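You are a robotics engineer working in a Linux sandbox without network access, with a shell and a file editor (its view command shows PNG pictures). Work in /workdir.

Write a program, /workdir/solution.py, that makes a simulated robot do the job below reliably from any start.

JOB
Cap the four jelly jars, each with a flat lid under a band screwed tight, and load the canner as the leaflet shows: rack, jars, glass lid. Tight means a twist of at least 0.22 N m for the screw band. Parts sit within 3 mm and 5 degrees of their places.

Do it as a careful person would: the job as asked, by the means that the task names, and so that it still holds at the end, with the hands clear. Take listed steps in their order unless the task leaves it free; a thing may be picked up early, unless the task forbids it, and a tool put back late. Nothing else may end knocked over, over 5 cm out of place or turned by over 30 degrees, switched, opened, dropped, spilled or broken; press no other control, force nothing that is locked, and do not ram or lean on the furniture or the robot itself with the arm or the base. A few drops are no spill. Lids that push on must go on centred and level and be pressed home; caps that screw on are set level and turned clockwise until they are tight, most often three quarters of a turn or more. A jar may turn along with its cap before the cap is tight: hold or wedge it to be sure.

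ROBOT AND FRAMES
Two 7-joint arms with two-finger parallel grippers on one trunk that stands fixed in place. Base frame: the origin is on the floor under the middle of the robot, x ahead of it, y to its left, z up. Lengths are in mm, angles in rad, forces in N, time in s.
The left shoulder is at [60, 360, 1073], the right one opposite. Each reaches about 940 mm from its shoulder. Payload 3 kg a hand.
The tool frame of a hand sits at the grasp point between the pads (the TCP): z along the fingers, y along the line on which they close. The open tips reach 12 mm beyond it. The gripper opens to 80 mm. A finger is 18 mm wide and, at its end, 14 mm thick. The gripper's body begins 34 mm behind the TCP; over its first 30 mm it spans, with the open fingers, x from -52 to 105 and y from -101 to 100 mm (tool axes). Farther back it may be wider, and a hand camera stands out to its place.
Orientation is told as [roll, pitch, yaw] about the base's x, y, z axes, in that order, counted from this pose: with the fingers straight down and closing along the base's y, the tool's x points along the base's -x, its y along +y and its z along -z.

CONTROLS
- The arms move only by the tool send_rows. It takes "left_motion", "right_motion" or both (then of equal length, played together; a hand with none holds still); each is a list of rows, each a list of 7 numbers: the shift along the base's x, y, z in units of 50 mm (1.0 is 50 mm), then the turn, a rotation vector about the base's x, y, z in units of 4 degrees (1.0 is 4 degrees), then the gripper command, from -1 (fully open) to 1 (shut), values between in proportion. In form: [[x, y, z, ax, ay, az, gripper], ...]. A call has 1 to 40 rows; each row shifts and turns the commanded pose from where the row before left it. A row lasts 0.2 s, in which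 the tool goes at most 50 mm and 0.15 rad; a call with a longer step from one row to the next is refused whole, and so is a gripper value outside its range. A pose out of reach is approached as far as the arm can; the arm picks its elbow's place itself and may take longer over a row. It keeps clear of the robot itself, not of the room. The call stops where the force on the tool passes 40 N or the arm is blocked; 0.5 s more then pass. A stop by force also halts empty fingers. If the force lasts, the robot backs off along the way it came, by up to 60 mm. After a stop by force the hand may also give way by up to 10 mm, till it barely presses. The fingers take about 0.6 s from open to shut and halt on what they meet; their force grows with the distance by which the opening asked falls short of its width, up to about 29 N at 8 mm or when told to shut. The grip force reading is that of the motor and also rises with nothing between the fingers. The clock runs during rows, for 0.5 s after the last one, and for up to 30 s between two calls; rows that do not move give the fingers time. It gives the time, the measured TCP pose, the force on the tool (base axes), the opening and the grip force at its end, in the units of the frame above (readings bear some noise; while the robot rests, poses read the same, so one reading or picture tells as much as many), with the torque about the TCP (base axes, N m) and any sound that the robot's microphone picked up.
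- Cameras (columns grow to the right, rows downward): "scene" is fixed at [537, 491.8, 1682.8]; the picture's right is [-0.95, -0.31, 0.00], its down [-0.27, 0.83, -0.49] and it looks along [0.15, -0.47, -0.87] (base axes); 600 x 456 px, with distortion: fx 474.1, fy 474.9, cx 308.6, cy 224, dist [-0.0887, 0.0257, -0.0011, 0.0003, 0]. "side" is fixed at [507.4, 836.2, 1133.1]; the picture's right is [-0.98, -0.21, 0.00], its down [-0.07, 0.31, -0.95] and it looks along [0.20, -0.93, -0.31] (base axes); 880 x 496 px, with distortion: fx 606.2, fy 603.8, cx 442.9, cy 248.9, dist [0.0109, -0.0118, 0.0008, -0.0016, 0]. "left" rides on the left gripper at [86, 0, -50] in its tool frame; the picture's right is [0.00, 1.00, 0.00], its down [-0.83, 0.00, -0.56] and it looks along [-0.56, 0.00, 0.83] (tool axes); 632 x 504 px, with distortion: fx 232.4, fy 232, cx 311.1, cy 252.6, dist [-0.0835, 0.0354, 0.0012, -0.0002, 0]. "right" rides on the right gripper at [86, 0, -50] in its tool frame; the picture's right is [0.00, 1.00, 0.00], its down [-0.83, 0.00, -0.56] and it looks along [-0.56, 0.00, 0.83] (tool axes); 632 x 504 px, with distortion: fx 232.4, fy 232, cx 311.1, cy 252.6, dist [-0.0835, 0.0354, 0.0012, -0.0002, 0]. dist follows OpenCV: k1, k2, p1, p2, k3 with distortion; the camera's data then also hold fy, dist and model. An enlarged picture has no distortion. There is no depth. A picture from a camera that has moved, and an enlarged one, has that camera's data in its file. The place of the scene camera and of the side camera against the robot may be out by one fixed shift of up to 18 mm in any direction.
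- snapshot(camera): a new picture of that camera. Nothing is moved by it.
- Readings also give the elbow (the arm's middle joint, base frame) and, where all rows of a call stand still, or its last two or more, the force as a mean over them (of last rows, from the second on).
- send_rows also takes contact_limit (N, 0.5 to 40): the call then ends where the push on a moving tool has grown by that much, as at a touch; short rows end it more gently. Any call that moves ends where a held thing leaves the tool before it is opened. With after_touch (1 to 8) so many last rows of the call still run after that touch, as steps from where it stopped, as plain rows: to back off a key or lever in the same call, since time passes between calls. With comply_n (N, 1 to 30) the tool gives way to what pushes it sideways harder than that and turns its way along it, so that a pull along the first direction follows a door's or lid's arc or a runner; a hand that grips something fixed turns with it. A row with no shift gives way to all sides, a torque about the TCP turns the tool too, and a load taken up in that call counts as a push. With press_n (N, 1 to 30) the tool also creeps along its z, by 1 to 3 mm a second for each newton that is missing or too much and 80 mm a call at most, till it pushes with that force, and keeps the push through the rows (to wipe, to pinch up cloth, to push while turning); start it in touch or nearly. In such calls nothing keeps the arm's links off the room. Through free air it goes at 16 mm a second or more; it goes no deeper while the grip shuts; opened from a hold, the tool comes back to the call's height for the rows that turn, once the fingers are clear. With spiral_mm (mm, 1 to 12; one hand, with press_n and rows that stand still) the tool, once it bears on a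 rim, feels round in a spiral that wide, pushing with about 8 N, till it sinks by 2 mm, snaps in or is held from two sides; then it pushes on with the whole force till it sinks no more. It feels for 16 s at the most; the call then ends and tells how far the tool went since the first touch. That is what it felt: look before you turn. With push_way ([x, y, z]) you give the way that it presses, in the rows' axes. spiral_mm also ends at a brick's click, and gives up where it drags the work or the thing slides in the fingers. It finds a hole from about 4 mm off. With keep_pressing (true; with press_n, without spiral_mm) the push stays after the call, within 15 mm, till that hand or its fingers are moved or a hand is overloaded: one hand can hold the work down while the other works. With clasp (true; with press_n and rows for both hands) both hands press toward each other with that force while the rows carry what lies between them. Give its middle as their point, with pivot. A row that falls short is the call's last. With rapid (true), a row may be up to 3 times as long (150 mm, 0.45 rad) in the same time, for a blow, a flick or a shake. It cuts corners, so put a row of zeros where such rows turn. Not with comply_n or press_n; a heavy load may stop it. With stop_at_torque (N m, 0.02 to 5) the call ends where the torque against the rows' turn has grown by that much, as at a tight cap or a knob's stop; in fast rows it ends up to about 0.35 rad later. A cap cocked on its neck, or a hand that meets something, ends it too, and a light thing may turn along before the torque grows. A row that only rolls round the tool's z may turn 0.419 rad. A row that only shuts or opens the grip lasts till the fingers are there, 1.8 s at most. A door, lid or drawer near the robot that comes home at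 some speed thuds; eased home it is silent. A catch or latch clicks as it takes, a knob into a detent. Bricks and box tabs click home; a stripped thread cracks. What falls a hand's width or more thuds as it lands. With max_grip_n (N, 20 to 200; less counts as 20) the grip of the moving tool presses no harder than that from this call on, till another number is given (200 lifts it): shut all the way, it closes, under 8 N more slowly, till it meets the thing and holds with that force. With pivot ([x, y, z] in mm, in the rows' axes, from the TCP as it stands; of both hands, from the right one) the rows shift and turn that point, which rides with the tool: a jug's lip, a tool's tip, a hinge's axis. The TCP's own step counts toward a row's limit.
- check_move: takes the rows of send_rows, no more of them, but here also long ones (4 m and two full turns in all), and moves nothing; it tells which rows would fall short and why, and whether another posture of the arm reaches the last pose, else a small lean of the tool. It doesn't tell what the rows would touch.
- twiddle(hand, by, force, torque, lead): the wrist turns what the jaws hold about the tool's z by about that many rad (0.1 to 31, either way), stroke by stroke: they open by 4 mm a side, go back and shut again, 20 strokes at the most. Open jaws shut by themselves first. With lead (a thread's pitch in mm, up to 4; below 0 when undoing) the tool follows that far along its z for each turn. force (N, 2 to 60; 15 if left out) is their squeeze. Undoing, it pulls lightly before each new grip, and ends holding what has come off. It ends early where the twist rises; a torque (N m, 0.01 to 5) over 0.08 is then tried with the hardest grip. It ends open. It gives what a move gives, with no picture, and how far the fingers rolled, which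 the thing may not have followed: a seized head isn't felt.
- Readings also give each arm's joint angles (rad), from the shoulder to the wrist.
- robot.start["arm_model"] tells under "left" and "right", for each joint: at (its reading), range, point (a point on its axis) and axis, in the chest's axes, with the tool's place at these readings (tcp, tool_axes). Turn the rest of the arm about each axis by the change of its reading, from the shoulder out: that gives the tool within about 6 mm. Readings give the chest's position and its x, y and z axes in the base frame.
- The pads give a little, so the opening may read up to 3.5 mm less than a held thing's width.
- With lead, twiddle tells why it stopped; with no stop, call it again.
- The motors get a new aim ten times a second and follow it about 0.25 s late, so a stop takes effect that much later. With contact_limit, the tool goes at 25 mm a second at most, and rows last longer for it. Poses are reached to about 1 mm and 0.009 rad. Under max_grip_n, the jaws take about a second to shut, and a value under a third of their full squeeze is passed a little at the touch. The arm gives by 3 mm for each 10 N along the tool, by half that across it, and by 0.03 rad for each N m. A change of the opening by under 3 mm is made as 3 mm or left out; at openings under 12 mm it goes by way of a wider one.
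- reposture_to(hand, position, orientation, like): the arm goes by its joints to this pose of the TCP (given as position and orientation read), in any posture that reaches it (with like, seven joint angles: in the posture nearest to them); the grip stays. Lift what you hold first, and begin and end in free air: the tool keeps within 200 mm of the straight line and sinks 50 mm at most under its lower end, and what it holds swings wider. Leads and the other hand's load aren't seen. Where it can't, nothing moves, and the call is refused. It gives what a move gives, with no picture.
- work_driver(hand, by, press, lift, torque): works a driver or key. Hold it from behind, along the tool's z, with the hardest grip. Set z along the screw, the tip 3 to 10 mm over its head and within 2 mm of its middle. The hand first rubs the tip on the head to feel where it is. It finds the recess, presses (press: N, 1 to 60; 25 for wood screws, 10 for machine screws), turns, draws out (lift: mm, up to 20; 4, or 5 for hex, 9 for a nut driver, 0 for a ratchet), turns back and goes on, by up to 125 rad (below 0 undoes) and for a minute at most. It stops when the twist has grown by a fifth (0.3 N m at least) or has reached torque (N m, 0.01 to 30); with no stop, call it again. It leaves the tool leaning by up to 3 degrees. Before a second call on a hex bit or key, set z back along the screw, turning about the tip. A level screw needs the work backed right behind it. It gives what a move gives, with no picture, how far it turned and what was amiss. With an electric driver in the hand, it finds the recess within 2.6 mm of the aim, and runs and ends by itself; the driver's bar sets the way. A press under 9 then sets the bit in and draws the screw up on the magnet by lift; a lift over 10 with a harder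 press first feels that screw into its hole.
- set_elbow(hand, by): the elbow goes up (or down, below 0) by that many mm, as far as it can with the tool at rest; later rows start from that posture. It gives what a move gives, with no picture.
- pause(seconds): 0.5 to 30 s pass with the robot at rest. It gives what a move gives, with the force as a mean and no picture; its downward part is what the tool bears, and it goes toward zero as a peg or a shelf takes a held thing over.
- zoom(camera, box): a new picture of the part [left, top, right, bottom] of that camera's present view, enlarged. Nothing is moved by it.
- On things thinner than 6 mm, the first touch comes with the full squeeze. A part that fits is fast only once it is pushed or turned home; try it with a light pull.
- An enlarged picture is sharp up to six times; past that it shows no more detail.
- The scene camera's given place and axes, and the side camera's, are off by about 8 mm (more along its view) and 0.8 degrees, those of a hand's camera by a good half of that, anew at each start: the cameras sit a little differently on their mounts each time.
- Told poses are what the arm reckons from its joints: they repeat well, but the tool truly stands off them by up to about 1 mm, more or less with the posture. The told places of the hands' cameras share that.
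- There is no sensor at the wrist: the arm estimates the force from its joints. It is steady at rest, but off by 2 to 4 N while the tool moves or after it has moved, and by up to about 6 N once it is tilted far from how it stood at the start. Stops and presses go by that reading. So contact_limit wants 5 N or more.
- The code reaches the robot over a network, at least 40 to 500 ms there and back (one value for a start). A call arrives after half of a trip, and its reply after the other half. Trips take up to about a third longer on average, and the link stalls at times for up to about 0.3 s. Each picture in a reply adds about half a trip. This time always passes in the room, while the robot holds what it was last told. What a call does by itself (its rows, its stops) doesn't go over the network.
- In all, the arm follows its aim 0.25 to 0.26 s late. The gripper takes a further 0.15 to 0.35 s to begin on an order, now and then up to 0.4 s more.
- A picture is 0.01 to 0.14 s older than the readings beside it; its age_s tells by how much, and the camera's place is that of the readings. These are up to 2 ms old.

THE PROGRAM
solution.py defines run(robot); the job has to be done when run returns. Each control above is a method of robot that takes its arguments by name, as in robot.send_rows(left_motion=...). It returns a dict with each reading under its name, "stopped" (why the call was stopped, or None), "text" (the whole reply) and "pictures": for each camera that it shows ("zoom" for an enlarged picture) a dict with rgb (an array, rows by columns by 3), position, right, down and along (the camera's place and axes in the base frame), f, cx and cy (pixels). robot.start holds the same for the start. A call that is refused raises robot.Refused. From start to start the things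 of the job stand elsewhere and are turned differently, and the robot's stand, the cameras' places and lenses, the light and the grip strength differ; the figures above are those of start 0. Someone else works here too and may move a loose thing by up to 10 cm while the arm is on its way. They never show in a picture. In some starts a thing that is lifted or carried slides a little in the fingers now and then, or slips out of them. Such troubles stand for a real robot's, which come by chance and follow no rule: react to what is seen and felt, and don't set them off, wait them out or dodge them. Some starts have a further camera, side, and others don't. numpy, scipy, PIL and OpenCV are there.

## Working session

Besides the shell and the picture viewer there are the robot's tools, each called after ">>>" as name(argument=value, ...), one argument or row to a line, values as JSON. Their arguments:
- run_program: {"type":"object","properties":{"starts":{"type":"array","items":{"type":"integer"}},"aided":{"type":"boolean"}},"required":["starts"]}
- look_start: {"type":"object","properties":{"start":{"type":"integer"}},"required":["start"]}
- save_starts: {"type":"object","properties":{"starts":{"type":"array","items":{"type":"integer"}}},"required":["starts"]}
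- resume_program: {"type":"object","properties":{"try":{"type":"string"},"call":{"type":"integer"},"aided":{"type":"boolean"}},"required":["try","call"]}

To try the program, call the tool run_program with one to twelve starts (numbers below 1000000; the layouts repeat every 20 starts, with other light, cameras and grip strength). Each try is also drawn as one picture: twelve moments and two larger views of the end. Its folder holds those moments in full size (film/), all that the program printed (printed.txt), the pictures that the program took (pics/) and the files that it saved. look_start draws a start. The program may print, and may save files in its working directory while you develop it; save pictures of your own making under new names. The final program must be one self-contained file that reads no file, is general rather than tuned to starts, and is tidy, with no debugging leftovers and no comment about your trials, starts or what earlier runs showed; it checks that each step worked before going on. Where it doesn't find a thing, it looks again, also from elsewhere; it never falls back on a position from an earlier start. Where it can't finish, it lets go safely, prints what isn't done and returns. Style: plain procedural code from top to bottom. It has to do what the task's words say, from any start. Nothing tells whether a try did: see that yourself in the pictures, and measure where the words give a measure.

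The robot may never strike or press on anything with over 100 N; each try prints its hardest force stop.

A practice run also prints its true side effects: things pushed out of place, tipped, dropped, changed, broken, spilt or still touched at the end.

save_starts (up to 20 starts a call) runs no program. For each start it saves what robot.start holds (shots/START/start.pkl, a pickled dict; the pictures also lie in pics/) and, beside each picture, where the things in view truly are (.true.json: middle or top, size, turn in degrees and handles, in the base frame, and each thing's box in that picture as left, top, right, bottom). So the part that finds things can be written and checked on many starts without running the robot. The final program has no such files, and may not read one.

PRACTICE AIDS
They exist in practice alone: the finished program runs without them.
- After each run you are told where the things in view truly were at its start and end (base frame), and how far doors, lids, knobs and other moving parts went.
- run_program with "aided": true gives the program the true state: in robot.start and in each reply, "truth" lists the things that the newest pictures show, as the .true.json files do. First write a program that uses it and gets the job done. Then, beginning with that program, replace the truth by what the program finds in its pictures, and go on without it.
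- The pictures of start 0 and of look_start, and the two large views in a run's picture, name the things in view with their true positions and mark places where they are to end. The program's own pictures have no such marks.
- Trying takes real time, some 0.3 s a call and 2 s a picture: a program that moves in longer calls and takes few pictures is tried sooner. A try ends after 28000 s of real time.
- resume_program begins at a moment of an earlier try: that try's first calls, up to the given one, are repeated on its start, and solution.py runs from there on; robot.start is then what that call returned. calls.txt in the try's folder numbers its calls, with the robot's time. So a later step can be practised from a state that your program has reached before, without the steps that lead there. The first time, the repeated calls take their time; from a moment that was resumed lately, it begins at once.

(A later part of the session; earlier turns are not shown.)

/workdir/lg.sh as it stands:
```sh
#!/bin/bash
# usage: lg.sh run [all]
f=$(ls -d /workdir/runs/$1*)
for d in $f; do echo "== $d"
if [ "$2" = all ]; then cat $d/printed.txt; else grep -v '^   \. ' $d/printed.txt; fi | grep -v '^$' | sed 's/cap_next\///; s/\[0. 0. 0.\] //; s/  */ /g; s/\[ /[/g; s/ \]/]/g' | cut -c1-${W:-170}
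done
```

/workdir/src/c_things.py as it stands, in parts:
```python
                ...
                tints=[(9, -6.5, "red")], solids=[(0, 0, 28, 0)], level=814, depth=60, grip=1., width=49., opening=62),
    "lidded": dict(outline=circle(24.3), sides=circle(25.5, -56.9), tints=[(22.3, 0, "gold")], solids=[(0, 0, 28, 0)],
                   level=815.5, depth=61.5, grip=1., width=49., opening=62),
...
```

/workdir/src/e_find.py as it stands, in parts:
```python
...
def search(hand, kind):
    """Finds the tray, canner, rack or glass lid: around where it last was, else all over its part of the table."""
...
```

```bash
cd /workdir && W=200 ./lg.sh 022_start13 all | sed -n "450,510p" | grep -v "view/travel\|take_hold/travel\|put/travel" | cut -c1-170
```

```text
 . 431 t721 lay_lid/pick/take_hold l [860.9 257.6 814.] e[0.2 0.1 -0.3] y-0.170 l0.103 w58.3 g0.2 F[1.4, -2.1, 0.4] M0.02
CHK 432 lay_lid/pick/take_hold/check_unmoved lid [860.75 257.55 766.01] d[0. 0.6 0.] s0.93/60 | [861.0, 258.0] 766.0
 . 433 t723 lay_lid/pick/take_hold/lower l [861.4 257.4 786.7] e[0.7 -0.1 0.4] y-0.170 l0.103 w58.3 g0.1 F[1.3, -1.6, 0.5] M0.0
 . 434 t724 lay_lid/pick/take_hold/lower l [861.1 257.2 778.6] e[0.4 -0.3 0.3] y-0.171 l0.108 w58.3 g0.1 F[2.0, -1.0, 0.4] M0.04
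 . 435 t726 lay_lid/pick/take_hold/lower l [860.3 257.7 774.4] e[-0.4 0.2 0.1] y-0.171 l0.108 w58.3 g0.1 F[3.2, -1.3, 0.8] M-0.02
 . 436 t727 lay_lid/pick/take_hold/shut/set_opening l [860.3 257.6 774.5] y-0.171 l0.108 w46.8 g17.9 F[3.3, -1.4, 0.7] M-0.02
 . 437 t729 lay_lid/pick l [860.7 257.3 789.5] e[0.2 -0.3 0.2] y-0.171 l0.108 w46.8 g17.7 F[2.1, -0.8, -1.2] M-0.04
 . 440 t734 lay_lid/put l [777.8 337.1 858.] e[0.3 -0.3 -0.3] y-0.171 l0.105 w46.8 g18.4 F[0.5, -0.4, 0.6] M0.0
FIT 441 lay_lid/put/has_slid lid [777.93 337.08 849.79] [0. -0.1 -1.2] d[-0.3 0. 0.3] s0.61/60 | [778.0, 337.0] 850.0 y-88.0 t0
HELD unslid 0.57 fit 0.61 d[0.6 0. 0.] 
CHK 442 lay_lid/put/check_unmoved jar [777.89 337.32 813.27] d[1.2 0.6 0.] s0.71/117 | [778.0, 338.0] 814.0
 . 443 t736 lay_lid/put/lower l [777.8 337.7 834.8] e[0.3 0.3 -0.5] y-0.171 l0.105 w46.8 g17.6 F[2.0, -0.9, -0.2] M0.02
 . 444 t738 lay_lid/put/lower l [777.6 337. 827.7] e[0.1 -0.4 0.4] y-0.171 l0.105 w46.8 g17.5 F[1.3, 0.5, -0.5] M-0.01
 . 445 t739 lay_lid/put/lower l [777.8 337.3 827.3] e[0.3 -0.1 11.] y-0.169 l0.105 w46.8 g17.9 F[0.8, -1.0, 0.0] M-0.01 NOTE stopped in row 5 (left hand): the force on th
 . 446 t740 lay_lid/put/let_go/set_opening l [777.7 337.3 827.2] y-0.169 l0.105 w57.8 g0.0 F[0.8, -1.3, -0.6] M-0.02
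 . 447 t742 lay_lid/put/let_go l [777.6 336.7 851.7] e[-0.2 -0.6 -0.6] y-0.170 l0.103 w57.8 g0.1 F[-0.2, -0.9, -0.6] M0.0
FIT 450 centre_lid/locate lidded [778.24 337.52 815.16] d[0.4 0.2 0.4] s0.95/60 | [778.0, 337.0] 815.0 y-88.0 t0
 . 452 t748 centre_lid/take_hold l [778.6 337.7 855.8] e[0.4 0.2 -0.4] y0.300 l-0.002 w61.7 g0.0 F[-0.1, 0.8, 0.5] M-0.07
CHK 453 centre_lid/take_hold/check_unmoved lidded [778.24 337.52 815.16] ds0.87/60 | [778.0, 337.0] 815.0
 . 454 t750 centre_lid/take_hold/lower l [778. 337.3 828.4] e[-0.2 -0.2 0.2] y0.300 l-0.002 w61.7 g0.1 F[1.7, -3.5, 0.2] M0.06
 . 455 t751 centre_lid/take_hold/lower l [778.1 337.7 820.4] e[-0.1 0.2 0.2] y0.298 l0.000 w61.7 g0.0 F[0.5, -2.5, -0.4] M0.01
 . 456 t753 centre_lid/take_hold/lower l [778.2 337.8 816.6] e[-0. 0.3 0.4] y0.298 l0.000 w61.7 g0.1 F[0.9, -3.0, -0.3] M0.05
 . 457 t754 centre_lid/take_hold/shut/set_opening l [778.2 337.8 816.7] y0.298 l0.000 w47.3 g36.6 F[0.6, -2.9, -0.1] M0.05
 . 458 t756 centre_lid/set_opening l [778.2 337.8 816.7] y0.298 l0.000 w62.5 g0.0 F[1.0, -2.9, -0.3] M0.04
 . 459 t759 centre_lid l [777.6 337.1 816.1] e[-0.6 -0.5 -0.3] y-1.273 l-0.003 w62.5 g0.1 F[1.6, 1.1, -1.6] M0.05
 . 460 t761 centre_lid/shut/set_opening l [777.7 337.4 816.2] y-1.273 l-0.002 w47.3 g37.6 F[1.1, -0.5, -1.9] M0.04
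 . 461 t762 centre_lid/let_go/set_opening l [777.8 337.4 816.3] y-1.273 l-0.002 w62.5 g0.1 F[1.1, 0.1, -1.8] M0.03
 . 462 t764 centre_lid/let_go l [777.8 337.5 840.9] e[-0.1 0.1 -0.3] y-1.273 l-0.002 w62.5 g0.1 F[3.7, -2.3, -0.7] M-0.11
FIT 465 lay_band/locate lidded [778.36 337.73 814.91] d[0.1 0.2 -0.3] s0.95/60 | [778.0, 338.0] 815.0 y-88.0 t0
FIT 467 lay_band/pick/locate band [858.09 340.69 767.83] d[0.9 -0. -0.2] s0.80/120 | [858.0, 341.0] 768.0 y-88.0 t0
PLAN left band merit 0.30 gap 1.00 grip 2.00 lean -0.07 yaw -2.34
 . 469 t774 lay_band/pick/take_hold l [858. 340.3 810.2] e[-0.1 -0.4 0.4] y-2.340 l-0.073 w62.5 g0.1 F[0.9, -0.6, -0.5] M0.0
CHK 470 lay_band/pick/take_hold/check_unmoved band [858.09 340.69 767.83] d[-0.6 -0.6 0.] s0.80/120 | [858.0, 341.0] 768.0
 . 471 t776 lay_band/pick/take_hold/lower l [858.2 340.5 781.6] e[0.1 -0.2 -0.2] y-2.339 l-0.065 w62.5 g0.0 F[1.2, -3.0, 0.5] M0.05
 . 472 t778 lay_band/pick/take_hold/lower l [857.9 340.1 774.] e[-0.2 -0.6 0.2] y-2.341 l-0.071 w62.5 g0.0 F[0.7, -1.3, 1.7] M0.07
 . 473 t779 lay_band/pick/take_hold/lower l [858.3 340.4 769.3] e[0.2 -0.3 -0.5] y-2.341 l-0.071 w62.5 g0.1 F[1.1, -0.7, 2.2] M-0.01
 . 474 t781 lay_band/pick/take_hold/shut/set_opening l [858.3 340.5 769.4] y-2.341 l-0.071 w54.9 g36.7 F[1.1, -0.6, 2.2] M-0.01
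 . 475 t782 lay_band/pick l [858.2 340.4 784.9] e[0. -0.2 0.3] y-2.341 l-0.071 w54.9 g37.0 F[0.3, -2.5, 0.1] M-0.02
 . 478 t787 lay_band/put l [778.5 337.4 859.2] e[0.1 -0.3 -0.1] y-2.339 l-0.066 w54.9 g36.7 F[3.4, -2.1, -0.6] M0.04
FIT 479 lay_band/put/has_slid band [778.7 336.64 858.43] [0.1 0. -0.] d[0.2 -0.7 0.8] s0.82/138 | [778.0, 337.0] 859.0 y-88.0 t0
HELD unslid 0.79 fit 0.82 d[-0.6 -1.2 0.] 
 . 481 t790 lay_band/put/lower l [778.7 337.5 836.7] e[0.3 -0.2 0.4] y-2.339 l-0.073 w54.9 g37.0 F[1.8, -2.0, 0.6] M0.05
 . 482 t792 lay_band/put/lower l [778.8 337.3 829.2] e[0.4 -0.4 0.9] y-2.339 l-0.073 w54.9 g36.9 F[1.9, -2.4, -0.1] M0.1
 . 483 t793 lay_band/put/lower l [779.1 338.2 827.4] e[0.7 0.5 10.1] y-2.339 l-0.068 w54.9 g36.9 F[0.8, -2.9, -0.9] M0.03 NOTE stopped in row 5 (left hand): the force on 
Setback: the band did not come to rest at its place.
 . 484 t794 recover/set_opening l [779.1 338. 827.9] y-2.339 l-0.068 w54.9 g37.0 F[0.7, -2.9, -0.9] M0.02
 . 485 t795 recover/travel l [778.6 337.6 882.2] e[-0.5 -0.6 0.6] y-2.339 l-0.068 w54.9 g37.3 F[1.3, -1.7, -1.0] M0.04
 . 486 t796 recover/travel l [778.6 337.5 882.1] e[-0.5 -0.7 0.5] y-2.339 l-0.068 w54.9 g36.9 F[1.2, -1.6, -1.0] M0.04
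 . 487 t797 recover/set_opening r [599.6 -150.1 1059.3] y1.571 l-0.003 w79.7 g0.1 F[0.6, 2.6, 0.9] M-0.21
```

```bash
cd /workdir && python3 - <<'E'
import re,glob
for s in range(7,19):
    L=open(f'runs/022_start{s}/printed.txt').read().split('\n')
    seq=[];out=[]
    for l in L:
        if 'twist_tight' in l:
            m=re.search(r' g([\d.]+) .* M(-?[\d.]+) R(-?[\d.]+)',l)
            if m: seq.append((float(m[2]),float(m[3]),float(m[1])))
        elif seq:
            out.append(seq);seq=[]
    print(s,'g',out[0][0][2],' | '.join(f"n{len(q)} L"+','.join(f'{a*100:.0f}' for a,b,_ in q[-4:])+f" R{q[0][1]*100:.0f}>{q[-1][1]*100:.0f}" for q in out))
E
```

```text
7 g 27.0 n12 L10,25,44,54 R-38>-43 | n2 L33,56 R-16>-32 | n12 L12,10,39,56 R-32>-51 | n7 L24,19,16,47 R-33>-34
8 g 40.4 n1 L59 R-42>-42 | n2 L43,57 R-27>-55 | n1 L48 R-28>-28 | n1 L54 R-29>-29
9 g 26.2 n7 L1,-2,37,48 R-16>-62 | n3 L22,35,48 R-37>-62 | n4 L10,43,42,66 R-10>-71 | n8 L-2,1,11,61 R-29>-49
10 g 35.1 n5 L20,25,43,60 R-28>-46 | n14 L14,8,1,52 R-30>-43 | n5 L15,21,43,50 R-13>-56 | n7 L13,0,3,46 R-33>-47
11 g 41.6 n3 L0,34,59 R-64>-95 | n4 L31,42,35,51 R-31>-88 | n4 L26,30,34,46 R-66>-89 | n3 L23,38,73 R-43>-93
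12 g 35.8 n2 L36,53 R-126>-138 | n2 L44,56 R-131>-139 | n2 L21,50 R-126>-158 | n11 L12,3,17,47 R-108>-142
13 g 36.6 n3 L27,41,64 R-18>-36 | n2 L34,48 R-47>-53 | n2 L36,58 R-45>-60 | n2 L22,50 R-7>-29
14 g 30.1 n1 L65 R-62>-62 | n1 L48 R-27>-27 | n2 L36,70 R-32>-50 | n1 L52 R-37>-37
15 g 42.0 n3 L33,32,60 R-51>-86 | n2 L42,60 R-47>-60 | n2 L36,69 R-52>-77 | n8 L40,11,20,54 R-49>-51
16 g 30.8 n3 L28,42,76 R-28>-56 | n6 L20,34,45,52 R-12>-48 | n13 L7,-3,41,49 R-27>-40 | n10 L0,0,36,49 R-21>-35
17 g 30.7 n3 L25,44,53 R-48>-81 | n2 L36,49 R-71>-84 | n1 L52 R-32>-32 | n9 L14,1,26,51 R-66>-85
18 g 33.6 n2 L39,46 R-58>-72 | n2 L45,53 R-58>-75 | n2 L35,58 R-48>-74 | n6 L27,24,16,50 R-45>-68
```

```bash
cd /workdir && python3 - <<'E'
import re,glob,numpy as np
for s in range(7,19):
    L=open(f'runs/022_start{s}/printed.txt').read().split('\n')
    M=lambda l:float(re.search(r' M(-?[\d.]+)',l)[1])
    a=[M(l) for l in L if re.search(r't\d+ centre_lid l ',l)]
    b=[M(l) for l in L if re.search(r't\d+ tighten/travel l \[6[45]\d\.\d* +2[45]\d\.\d* +9[89]',l)]
    c=[(M(l)) for l in L if re.search(r'tighten/shut/set_opening r',l)]
    print(s,'free cw',a,'at twist place',b,'R after shut',c)
E
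W=200 ./lg.sh 022_start8 all | grep -n "tighten" | sed -n 8,28p | cut -c1-170
```

```text
7 free cw [0.05, 0.03, -0.09, -0.03] at twist place [-0.01, 0.18, -0.07, -0.04] R after shut [0.19, 0.18, 0.02, 0.03]
8 free cw [0.06, 0.11, 0.0, 0.08] at twist place [0.05, 0.06, 0.1, 0.03] R after shut [0.04, 0.11, -0.06, 0.11]
9 free cw [-0.02, -0.06, -0.12, -0.12] at twist place [-0.27, 0.02, -0.11, -0.3] R after shut [0.1, 0.25, 0.08, 0.18]
10 free cw [-0.23, 0.04, -0.1, -0.23] at twist place [-0.05, -0.15, -0.09, -0.07] R after shut [0.11, 0.1, 0.09, 0.11]
11 free cw [0.0, -0.11, 0.04, 0.05] at twist place [-0.1, -0.17, -0.07, -0.03] R after shut [-0.32, -0.01, -0.27, -0.38]
12 free cw [0.1, -0.15, -0.08, -0.17] at twist place [-0.04, -0.09, -0.09, -0.11] R after shut [-1.0, -0.89, -0.76, -0.75]
13 free cw [-0.04, -0.02, -0.03, 0.05, 0.0] at twist place [-0.01, 0.06, -0.04, 0.06] R after shut [-0.01, -0.15, 0.05, -0.25]
14 free cw [0.08, -0.06, 0.1, -0.03, 0.16] at twist place [-0.01, 0.09, 0.22, 0.08] R after shut [-0.1, -0.02, 0.07, 0.17]
15 free cw [0.01, -0.07, 0.0, -0.05] at twist place [-0.02, -0.1, 0.04, 0.0] R after shut [0.12, -0.26, -0.06, -0.12]
16 free cw [-0.12, -0.09, 0.02, -0.13] at twist place [-0.19, -0.2, -0.03, 0.01] R after shut [0.27, 0.18, 0.23, 0.24]
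17 free cw [-0.15, -0.08, 0.06, -0.07] at twist place [-0.13, 0.02, 0.13, -0.16] R after shut [0.06, -0.29, 0.07, -0.33]
18 free cw [-0.04, -0.08, -0.01, 0.1] at twist place [-0.04, 0.08, 0.03, -0.08] R after shut [-0.1, -0.14, -0.24, -0.08]
118: . 119 t214 tighten/pick/take_hold/lower l [618.9 166.6 817.7] e[-0.3 0.3 0.3] y2.819 l-0.002 w62.6 g0.0 F[-0.1, -0.2, 1.0] M0.11
119: . 120 t216 tighten/pick/take_hold/shut/set_opening l [618.9 166.6 817.6] y2.819 l-0.002 w54.5 g41.1 F[-0.1, -0.2, 1.1] M0.12
120: . 121 t218 tighten/pick l [619.1 166.2 832.9] e[0. -0.3 0.4] y2.819 l-0.002 w54.5 g40.8 F[0.0, 0.2, -1.5] M-0.06
121: . 122 t219 tighten/travel l [618.9 166.5 928.7] e[-0.2 0.2 -0.1] y2.819 l-0.002 w54.5 g40.4 F[0.1, -0.7, -1.6] M0.1
122: . 123 t224 tighten/travel l [650.4 250.1 990.2] e[0.2 0.4 0.] y-0.902 l0.000 w54.5 g40.8 F[0.6, -0.9, -2.2] M0.05
123:FIT 124 tighten/has_slid capped [649.96 251.46 990.44] [146.7 -0.3 0.2] d[-0.2 1.1 0.4] s0.82/154 | [650.0, 251.0] 990.0 y-146.0 t0
125: . 125 t230 tighten r [599.7 -148.7 1060.1] e[-0.3 1.3 0.1] y1.574 l0.002 w80.0 g0.0 F[-0.6, 0.4, -1.2] M-0.17
126: . 126 t233 tighten r [649.7 -50.2 1040.5] e[-0.3 -0.2 0.5] y1.573 l1.328 w80.0 g0.1 F[-0.7, 0.2, 1.5] M0.02
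127: . 127 t235 tighten r [649.9 140.8 985.7] e[-0.1 0.8 0.2] y1.572 l1.327 w80.0 g0.2 F[0.8, 0.0, 0.6] M0.06
128: . 128 t237 tighten r [649.2 196.5 958.5] e[-0.8 -0.1 -0.1] y1.568 l1.332 w80.0 g0.1 F[0.5, 1.2, 0.0] M0.21
129: . 129 t239 tighten r [650.1 247.1 946.3] e[0.1 0. 0.1] y1.570 l1.330 w80.0 g0.0 F[-1.1, 1.7, 1.3] M-0.02
130: . 130 t241 tighten/shut/set_opening r [650.9 247.2 946.3] y1.569 l1.330 w55.2 g41.1 F[-0.9, 1.5, 1.4] M0.04
131: . 131 t242 tighten/twist_tight l [650.8 250.5 990.8] e[0.5 0.6 0.6] y-0.929 l0.000 w54.5 g40.4 F[0.8, -0.7, -3.0] M0.59 R-0.42
132: . 132 t243 tighten/withdraw_right/set_opening r [650.6 246.7 946.3] y1.575 l1.327 w80.0 g0.0 F[0.7, 1.7, 1.7] M0.19
133: . 133 t245 tighten/withdraw_right r [650.2 196.2 959.3] e[0.2 -0.4 0.6] y1.575 l1.328 w80.0 g0.1 F[0.3, 0.3, 1.7] M0.16
134: . 134 t247 tighten/withdraw_right r [650.3 139.2 985.5] e[0.2 -0.2 -0.4] y1.573 l1.327 w80.0 g0.0 F[1.1, 0.6, 1.2] M0.08
135: . 135 t249 tighten/withdraw_right r [650.3 -50. 1040.7] e[0.3 0. 0.7] y1.569 l1.328 w80.0 g0.1 F[0.8, 0.7, 1.1] M-0.03
136: . 136 t252 tighten/withdraw_right r [599.9 -149.9 1060.1] e[-0.1 0.1 0.1] y1.571 l0.006 w80.0 g0.0 F[-1.1, 0.2, -2.6] M-0.12
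137: . 137 t254 tighten/put_back/put/travel l [620.4 165.6 928.8] e[1. -0.5 0.] y-0.943 l0.000 w54.5 g41.3 F[1.3, -0.1, -1.6] M0.05
138: . 138 t258 tighten/put_back/put l [619.7 166.3 853.1] e[0.3 0.2 0.5] y-0.934 l0.000 w54.5 g40.7 F[-0.3, -0.5, -1.4] M0.13
139:FIT 139 tighten/put_back/put/has_slid capped [619.05 167.32 853.47] [144.6 -0.1 0.1] d[-0.4 0.7 0.6] s0.89/154 | [620.0, 167.0] 852.0 y-148.0 t0
```

```bash
cd /workdir && ls runs | cut -c1-3 | uniq -c | tr '\n' ' '; echo; grep -l -i "crack" runs/*/printed.txt; grep -h -i -o "sound[^;]*" runs/*/printed.txt | sort | uniq -c | sort -rn | head; python3 - <<'E'
import re,glob
for f in sorted(glob.glob('runs/*/printed.txt')):
    v=[float(m[1]) for l in open(f) if ('twist' in l or 'tight' in l) and ' l [' in l for m in [re.search(r' M(-?[\d.]+)',l)] if m]
    if v and max(v)>0.72: print(f[5:-12],sorted(v)[-4:])
E
```

```text
      1 002       1 003       1 004       1 005       1 006       1 007       1 008       1 009       1 010       1 011       1 012       3 013      12 014       1 015       1 016       1 017       1 018       1 019       4 020       6 021      12 022 
022_start11 [0.46, 0.51, 0.59, 0.73]
022_start16 [0.49, 0.49, 0.52, 0.76]
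```

```bash
cd /workdir && for r in 005 006 007 008 009 010 011 012; do d=$(ls -d runs/${r}_*); echo "== $d $(wc -l < $d/printed.txt)"; grep -i "twist\|torque\|tight" $d/printed.txt | cut -c1-140 | head -4; done; grep -n "twist_tight" -A22 src_v1/*.py | grep -v "^--" | cut -c1-170 | head -40
```

```text
== runs/005_start0 27
== runs/006_start0 45
== runs/007_start0 28
== runs/008_start0 22
== runs/009_start0 50
== runs/010_start0 40
== runs/011_start0 56
== runs/012_start0 25
src_v1/g_job.py:93:def twist_tight():
src_v1/g_job.py-94-    for _ in range(3):
src_v1/g_job.py-95-        yaw, most = posture("left")[1], 0.
src_v1/g_job.py-96-        while yaw > -2.3:
src_v1/g_job.py-97-            yaw -= 0.02 if most > 0.15 else 0.04
src_v1/g_job.py-98-            move("left", yaw=yaw)
src_v1/g_job.py-99-            most = max(most, reading("left", "moment")[2])
src_v1/g_job.py-100-            if most > TIGHT_TORQUE:
src_v1/g_job.py-101-                return
src_v1/g_job.py-102-        set_opening("left", 64)
src_v1/g_job.py-103-        move("left", yaw=-0.9)
src_v1/g_job.py-104-        shut("left", "capped")
src_v1/g_job.py-105-    raise Setback("the band does not tighten")
src_v1/g_job.py-106-
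src_v1/g_job.py-107-
src_v1/g_job.py-108-def tighten(jar):
src_v1/g_job.py-109-    pick("left", jar, jar["pose"])
src_v1/g_job.py-110-    home = jar["pose"].copy()
src_v1/g_job.py-111-    travel("left", np.array([650., 250., 980.]), -0.9, posture("left")[2])
src_v1/g_job.py-112-    body = held_pose("left")[:3] - 44.5 * UP
src_v1/g_job.py-113-    fingers = tool_axes(np.pi / 2, 1.33)[:, 2]
src_v1/g_job.py-114-    state["opening"]["right"] = 80
src_v1/g_job.py-115-    go("right", np.array([600., -150., 1060.]), np.pi / 2, 0.)
src_v1/g_job.py:121:    twist_tight()
src_v1/g_job.py-122-    jar["tight"] = True
src_v1/g_job.py-123-    set_opening("right", 80)
src_v1/g_job.py-124-    go("right", body - 55 * fingers, step=10)
src_v1/g_job.py-125-    go("right", body - [0, 110, -40])
src_v1/g_job.py-126-    go("right", np.array([650., -50., 1040.]))
src_v1/g_job.py-127-    go("right", np.array([600., -150., 1060.]), np.pi / 2, 0.)
src_v1/g_job.py-128-    put("left", home)
src_v1/g_job.py-129-
src_v1/g_job.py-130-
src_v1/g_job.py-131-def cap_next():
src_v1/g_job.py-132-    waiting = [jar for jar in things(*JARS) if not jar.get("tight")]
src_v1/g_job.py-133-    if not waiting:
src_v1/g_job.py-134-        return len(things("capped")) == 4
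src_v1/g_job.py-135-    jar = min(waiting, key=lambda jar: (-JARS.index(jar["kind"]), not can_screw(jar["pose"], jar), jar["pose"][0]))
src_v1/g_job.py-136-    if not can_screw(jar["pose"], jar):
src_v1/g_job.py-137-        bring_nearer(jar)
```

```bash
cd /workdir && sed -n 128,132p runs/022_start8/calls.txt | cut -c1-150; cat > solution.py <<'E'
import numpy as np
def run(robot):
    out=[]
    for i in range(60):
        r=robot.send_rows(left_motion=[[0,0,0,0,0,-np.degrees(0.025)/4,1],[0,0,0,0,0,0,1]])
        notes=[l for l in r['text'].split('\n') if not l.startswith(('time:','left_','right_','chest')) and 'allow a turn' not in l and l.strip()]
        out.append(f"{r['left_moment'][2]*100:.0f}/{r['right_moment'][2]*100:.0f}")
        if notes: print(i,notes)
    print(' '.join(out))
E
```

```text
128 236.9 s send_rows
129 239.1 s send_rows
130 240.9 s send_rows
131 242.0 s send_rows
132 243.2 s send_rows
```

>>> resume_program(
  try="022_start8",
  call=130,
  aided=true,
)

```text
start 8: the program ran to its end; ended at 305 s after 60 calls; force stops 0; side effects: cn jar0 is still touched; cn band1 is still touched; picture: runs/023_start8/film.png
truly, at the start (base frame, mm): enamel canner middle [763.0, -15.0, 800.0], turned -2.0 degrees; jar rack middle [656.0, -275.0, 792.0], turned -88.0 degrees; glass canner lid middle [840.0, -400.0, 771.0], turned -90.0 degrees; grape jelly jar middle [618.0, 164.0, 784.0], turned -91.0 degrees; flat jar lid middle [619.0, 247.0, 765.0], turned -91.0 degrees; grape jelly jar middle [698.0, 163.0, 784.0], turned -91.0 degrees; flat jar lid middle [699.0, 246.0, 765.0], turned -91.0 degrees; grape jelly jar middle [778.0, 161.0, 784.0], turned -91.0 degrees; flat jar lid middle [779.0, 244.0, 765.0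], turned -91.0 degrees; grape jelly jar middle [858.0, 159.0, 784.0], turned -91.0 degrees; flat jar lid middle [859.0, 242.0, 765.0], turned -91.0 degrees; screw band middle [621.0, 330.0, 761.0], turned -91.0 degrees; screw band middle [701.0, 328.0, 761.0], turned -91.0 degrees; screw band middle [781.0, 327.0, 761.0], turned -91.0 degrees; screw band middle [861.0, 325.0, 761.0], turned -91.0 degrees; canning tray middle [739.0, 245.0, 756.0], turned -91.0 degrees
truly, at the end (base frame, mm): enamel canner middle [763.0, -15.0, 800.0], turned -2.0 degrees; jar rack middle [656.0, -275.0, 792.0], turned -88.0 degrees; glass canner lid middle [840.0, -400.0, 771.0], turned -90.0 degrees; grape jelly jar middle [651.0, 250.0, 956.0], turned -56.0 degrees; flat jar lid middle [651.0, 250.0, 986.0], turned -59.0 degrees; grape jelly jar middle [698.0, 163.0, 784.0], turned -91.0 degrees; flat jar lid middle [700.0, 246.0, 765.0], turned -91.0 degrees; grape jelly jar middle [778.0, 161.0, 784.0], turned -91.0 degrees; flat jar lid middle [780.0, 244.0, 765.0], turned -91.0 degrees; grape jelly jar middle [858.0, 159.0, 784.0], turned -91.0 degrees; flat jar lid middle [860.0, 242.0, 765.0], turned -91.0 degrees; screw band middle [621.0, 330.0, 761.0], turned -91.0 degrees; screw band middle [651.0, 250.0, 982.0], turned -158.0 degrees; screw band middle [781.0, 327.0, 761.0], turned -91.0 degrees; screw band middle [861.0, 325.0, 761.0], turned -91.0 degrees; canning tray middle [740.0, 245.0, 756.0], turned -91.0 degrees
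42/-44 62/-43 87/-89 102/-73 91/-63 83/-56 80/-48 72/-43 70/-39 56/-41 42/-38 44/-28 64/-34 88/-66 94/-90 114/-100 112/-109 117/-110 118/-109 119/-113 115/-100 94/-86 87/-94 86/-91 79/-78 70/-80 66/-73 59/-62 59/-55 36/-35 32/-22 36/-26 65/-61 80/-73 102/-82 117/-104 110/-109 110/-111 103/-111 98/-104 82/-98 76/-92 69/-84 63/-88 59/-82 55/-65 38/-48 34/-46 64/-91 68/-102 85/-108 113/-128 111/-130 102/-120 105/-121 86/-97 90/-86 84/-77 78/-71 69/-55
```

```bash
cd /workdir && rm -rf src_v3 && cp -r src src_v3 && sed -i 's/"capped"/"capped jar"/g; s/"lidded"/"lidded jar"/g; s/"glass"/"glass lid"/g; s/"jar"/"open jar"/g; s/"lid"/"flat lid"/g' src/[a-g]_*.py && sed -i "s/_NAMES={.*/_NAMES={'flat lid':'flat jar lid','lidded jar':'flat jar lid','band':'screw band','capped jar':'screw band','open jar':'grape jelly jar','tray':'canning tray','rack':'jar rack','canner':'enamel canner','glass lid':'glass canner lid'}/" src/z_debug.py && python3 -m black --version; python3 -m pyflakes --version; awk 'length>120{print FILENAME": "FNR": "$0}' src/[a-g]_*.py | cut -c5-
```

```text
b_vision.py: 27:     return (np.array([[picture["f"], 0, picture["cx"]], [0, picture.get("fy", picture["f"]), picture["cy"]], [0, 0, 1.]]),
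b_vision.py: 167:         values = least_squares(lambda v: np.r_[misses(v).ravel(), (v - start) * weight], values, loss="soft_l1", f_scale=scale).x
c_things.py: 9:                     + [bar((s * 108, t * y), (s * 122, t * (y - 1)), -18, 4) for s in (-1, 1) for t in (-1, 1) for y in (22.5, 30)])
c_things.py: 22:     "lidded jar": dict(outline=circle(24.3), sides=circle(25.5, -56.9), tints=[(22.3, 0, "gold")], solids=[(0, 0, 28, 0)],
c_things.py: 24:     "capped jar": dict(outline=BAND, sides=np.r_[circle(27.9, -14), circle(25.5, -58)], tints=[(24, 0, "grey"), (12, -1, "gold")],
c_things.py: 34:     "glass lid": dict(outline=np.r_[circle(104.8, count=90), circle(93.7, count=50), circle(15.9, 30, count=30)], tints=[],
c_things.py: 100:     corners = pixels(mounted(camera, state["mount"][hand]), place[:3] + np.r_[circle(radius, -8), circle(radius, 8)][:, :3])
c_things.py: 152:     tries = [matches([picture], outline, np.r_[guess[:4], tilt], span, cell, np.arange(-rise, rise + 0.1, 1.5), turns)[0]
d_plan.py: 61:     for cost, lean, grip in sorted((10 * abs(lean) + 0.2 * extra, lean, kind["grip"] + extra) for lean in LEANS for extra in higher):
d_plan.py: 96:     """Photographs the place with the camera that far back from it and over it, or as near to that as the arm reaches."""
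d_plan.py: 101:     for _, extra, turn in sorted((extra / 25 + abs(turn - yaw), extra, turn) for extra in range(0, 300, 10) for turn in YAWS):
e_find.py: 6: SEARCH_AREAS = {"tray": ((740., 230.), 130), "canner": ((730., -20.), 200), "rack": ((730., -230.), 260), "glass lid": ((780., -330.), 230)}
e_find.py: 134:             inside = [view("left", canner["pose"] - [0, 0, 31, 0, 0, 0], 110, 40, 200, yaw + turn) for yaw in (-1.3, 0.)]
f_handle.py: 125:     spots = np.array([(x, y, KINDS[thing["kind"]]["depth"] - 6.5, 0, 0) for x in range(-120, 121, 10) for y in (-83, 83)])
f_handle.py: 138:         goals = [spot for spot in goals + free_spots(thing) if is_free(spot, thing) and room_at(hand, spot).max() > 0] or goals
g_job.py: 160:         placed_well = {id(jar): can_screw(jar, jar["pose"], 3. if jar["kind"] == "open jar" else 0.5) for jar in waiting}
g_job.py: 161:         jar = min(waiting, key=lambda jar: (not is_held(jar), -JARS.index(jar["kind"]), not placed_well[id(jar)], jar["pose"][0]))
g_job.py: 218:     return not is_held(jar) and any(apart(jar["pose"], pocket) < 4.5 and jar["pose"][2] < pocket[2] + 4 for pocket in pockets())
g_job.py: 248:         others = [jar["pose"] for jar in things("capped jar") if is_loaded(jar) or (len(waiting) > 1 and in_canner(jar["pose"]))]
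g_job.py: 251:         ways = [(hand, jar) for jar in waiting for hand in ("left", "right") if not is_held(jar) or state["held"][hand] is jar]
g_job.py: 252:         load_jar(*max(ways, key=lambda way: plan(*way, pocket)["merit"] + (way[0] == "left") + 0.001 * way[1]["pose"][0]), pocket)
python3.13: No module named black
python3.13: No module named pyflakes
```

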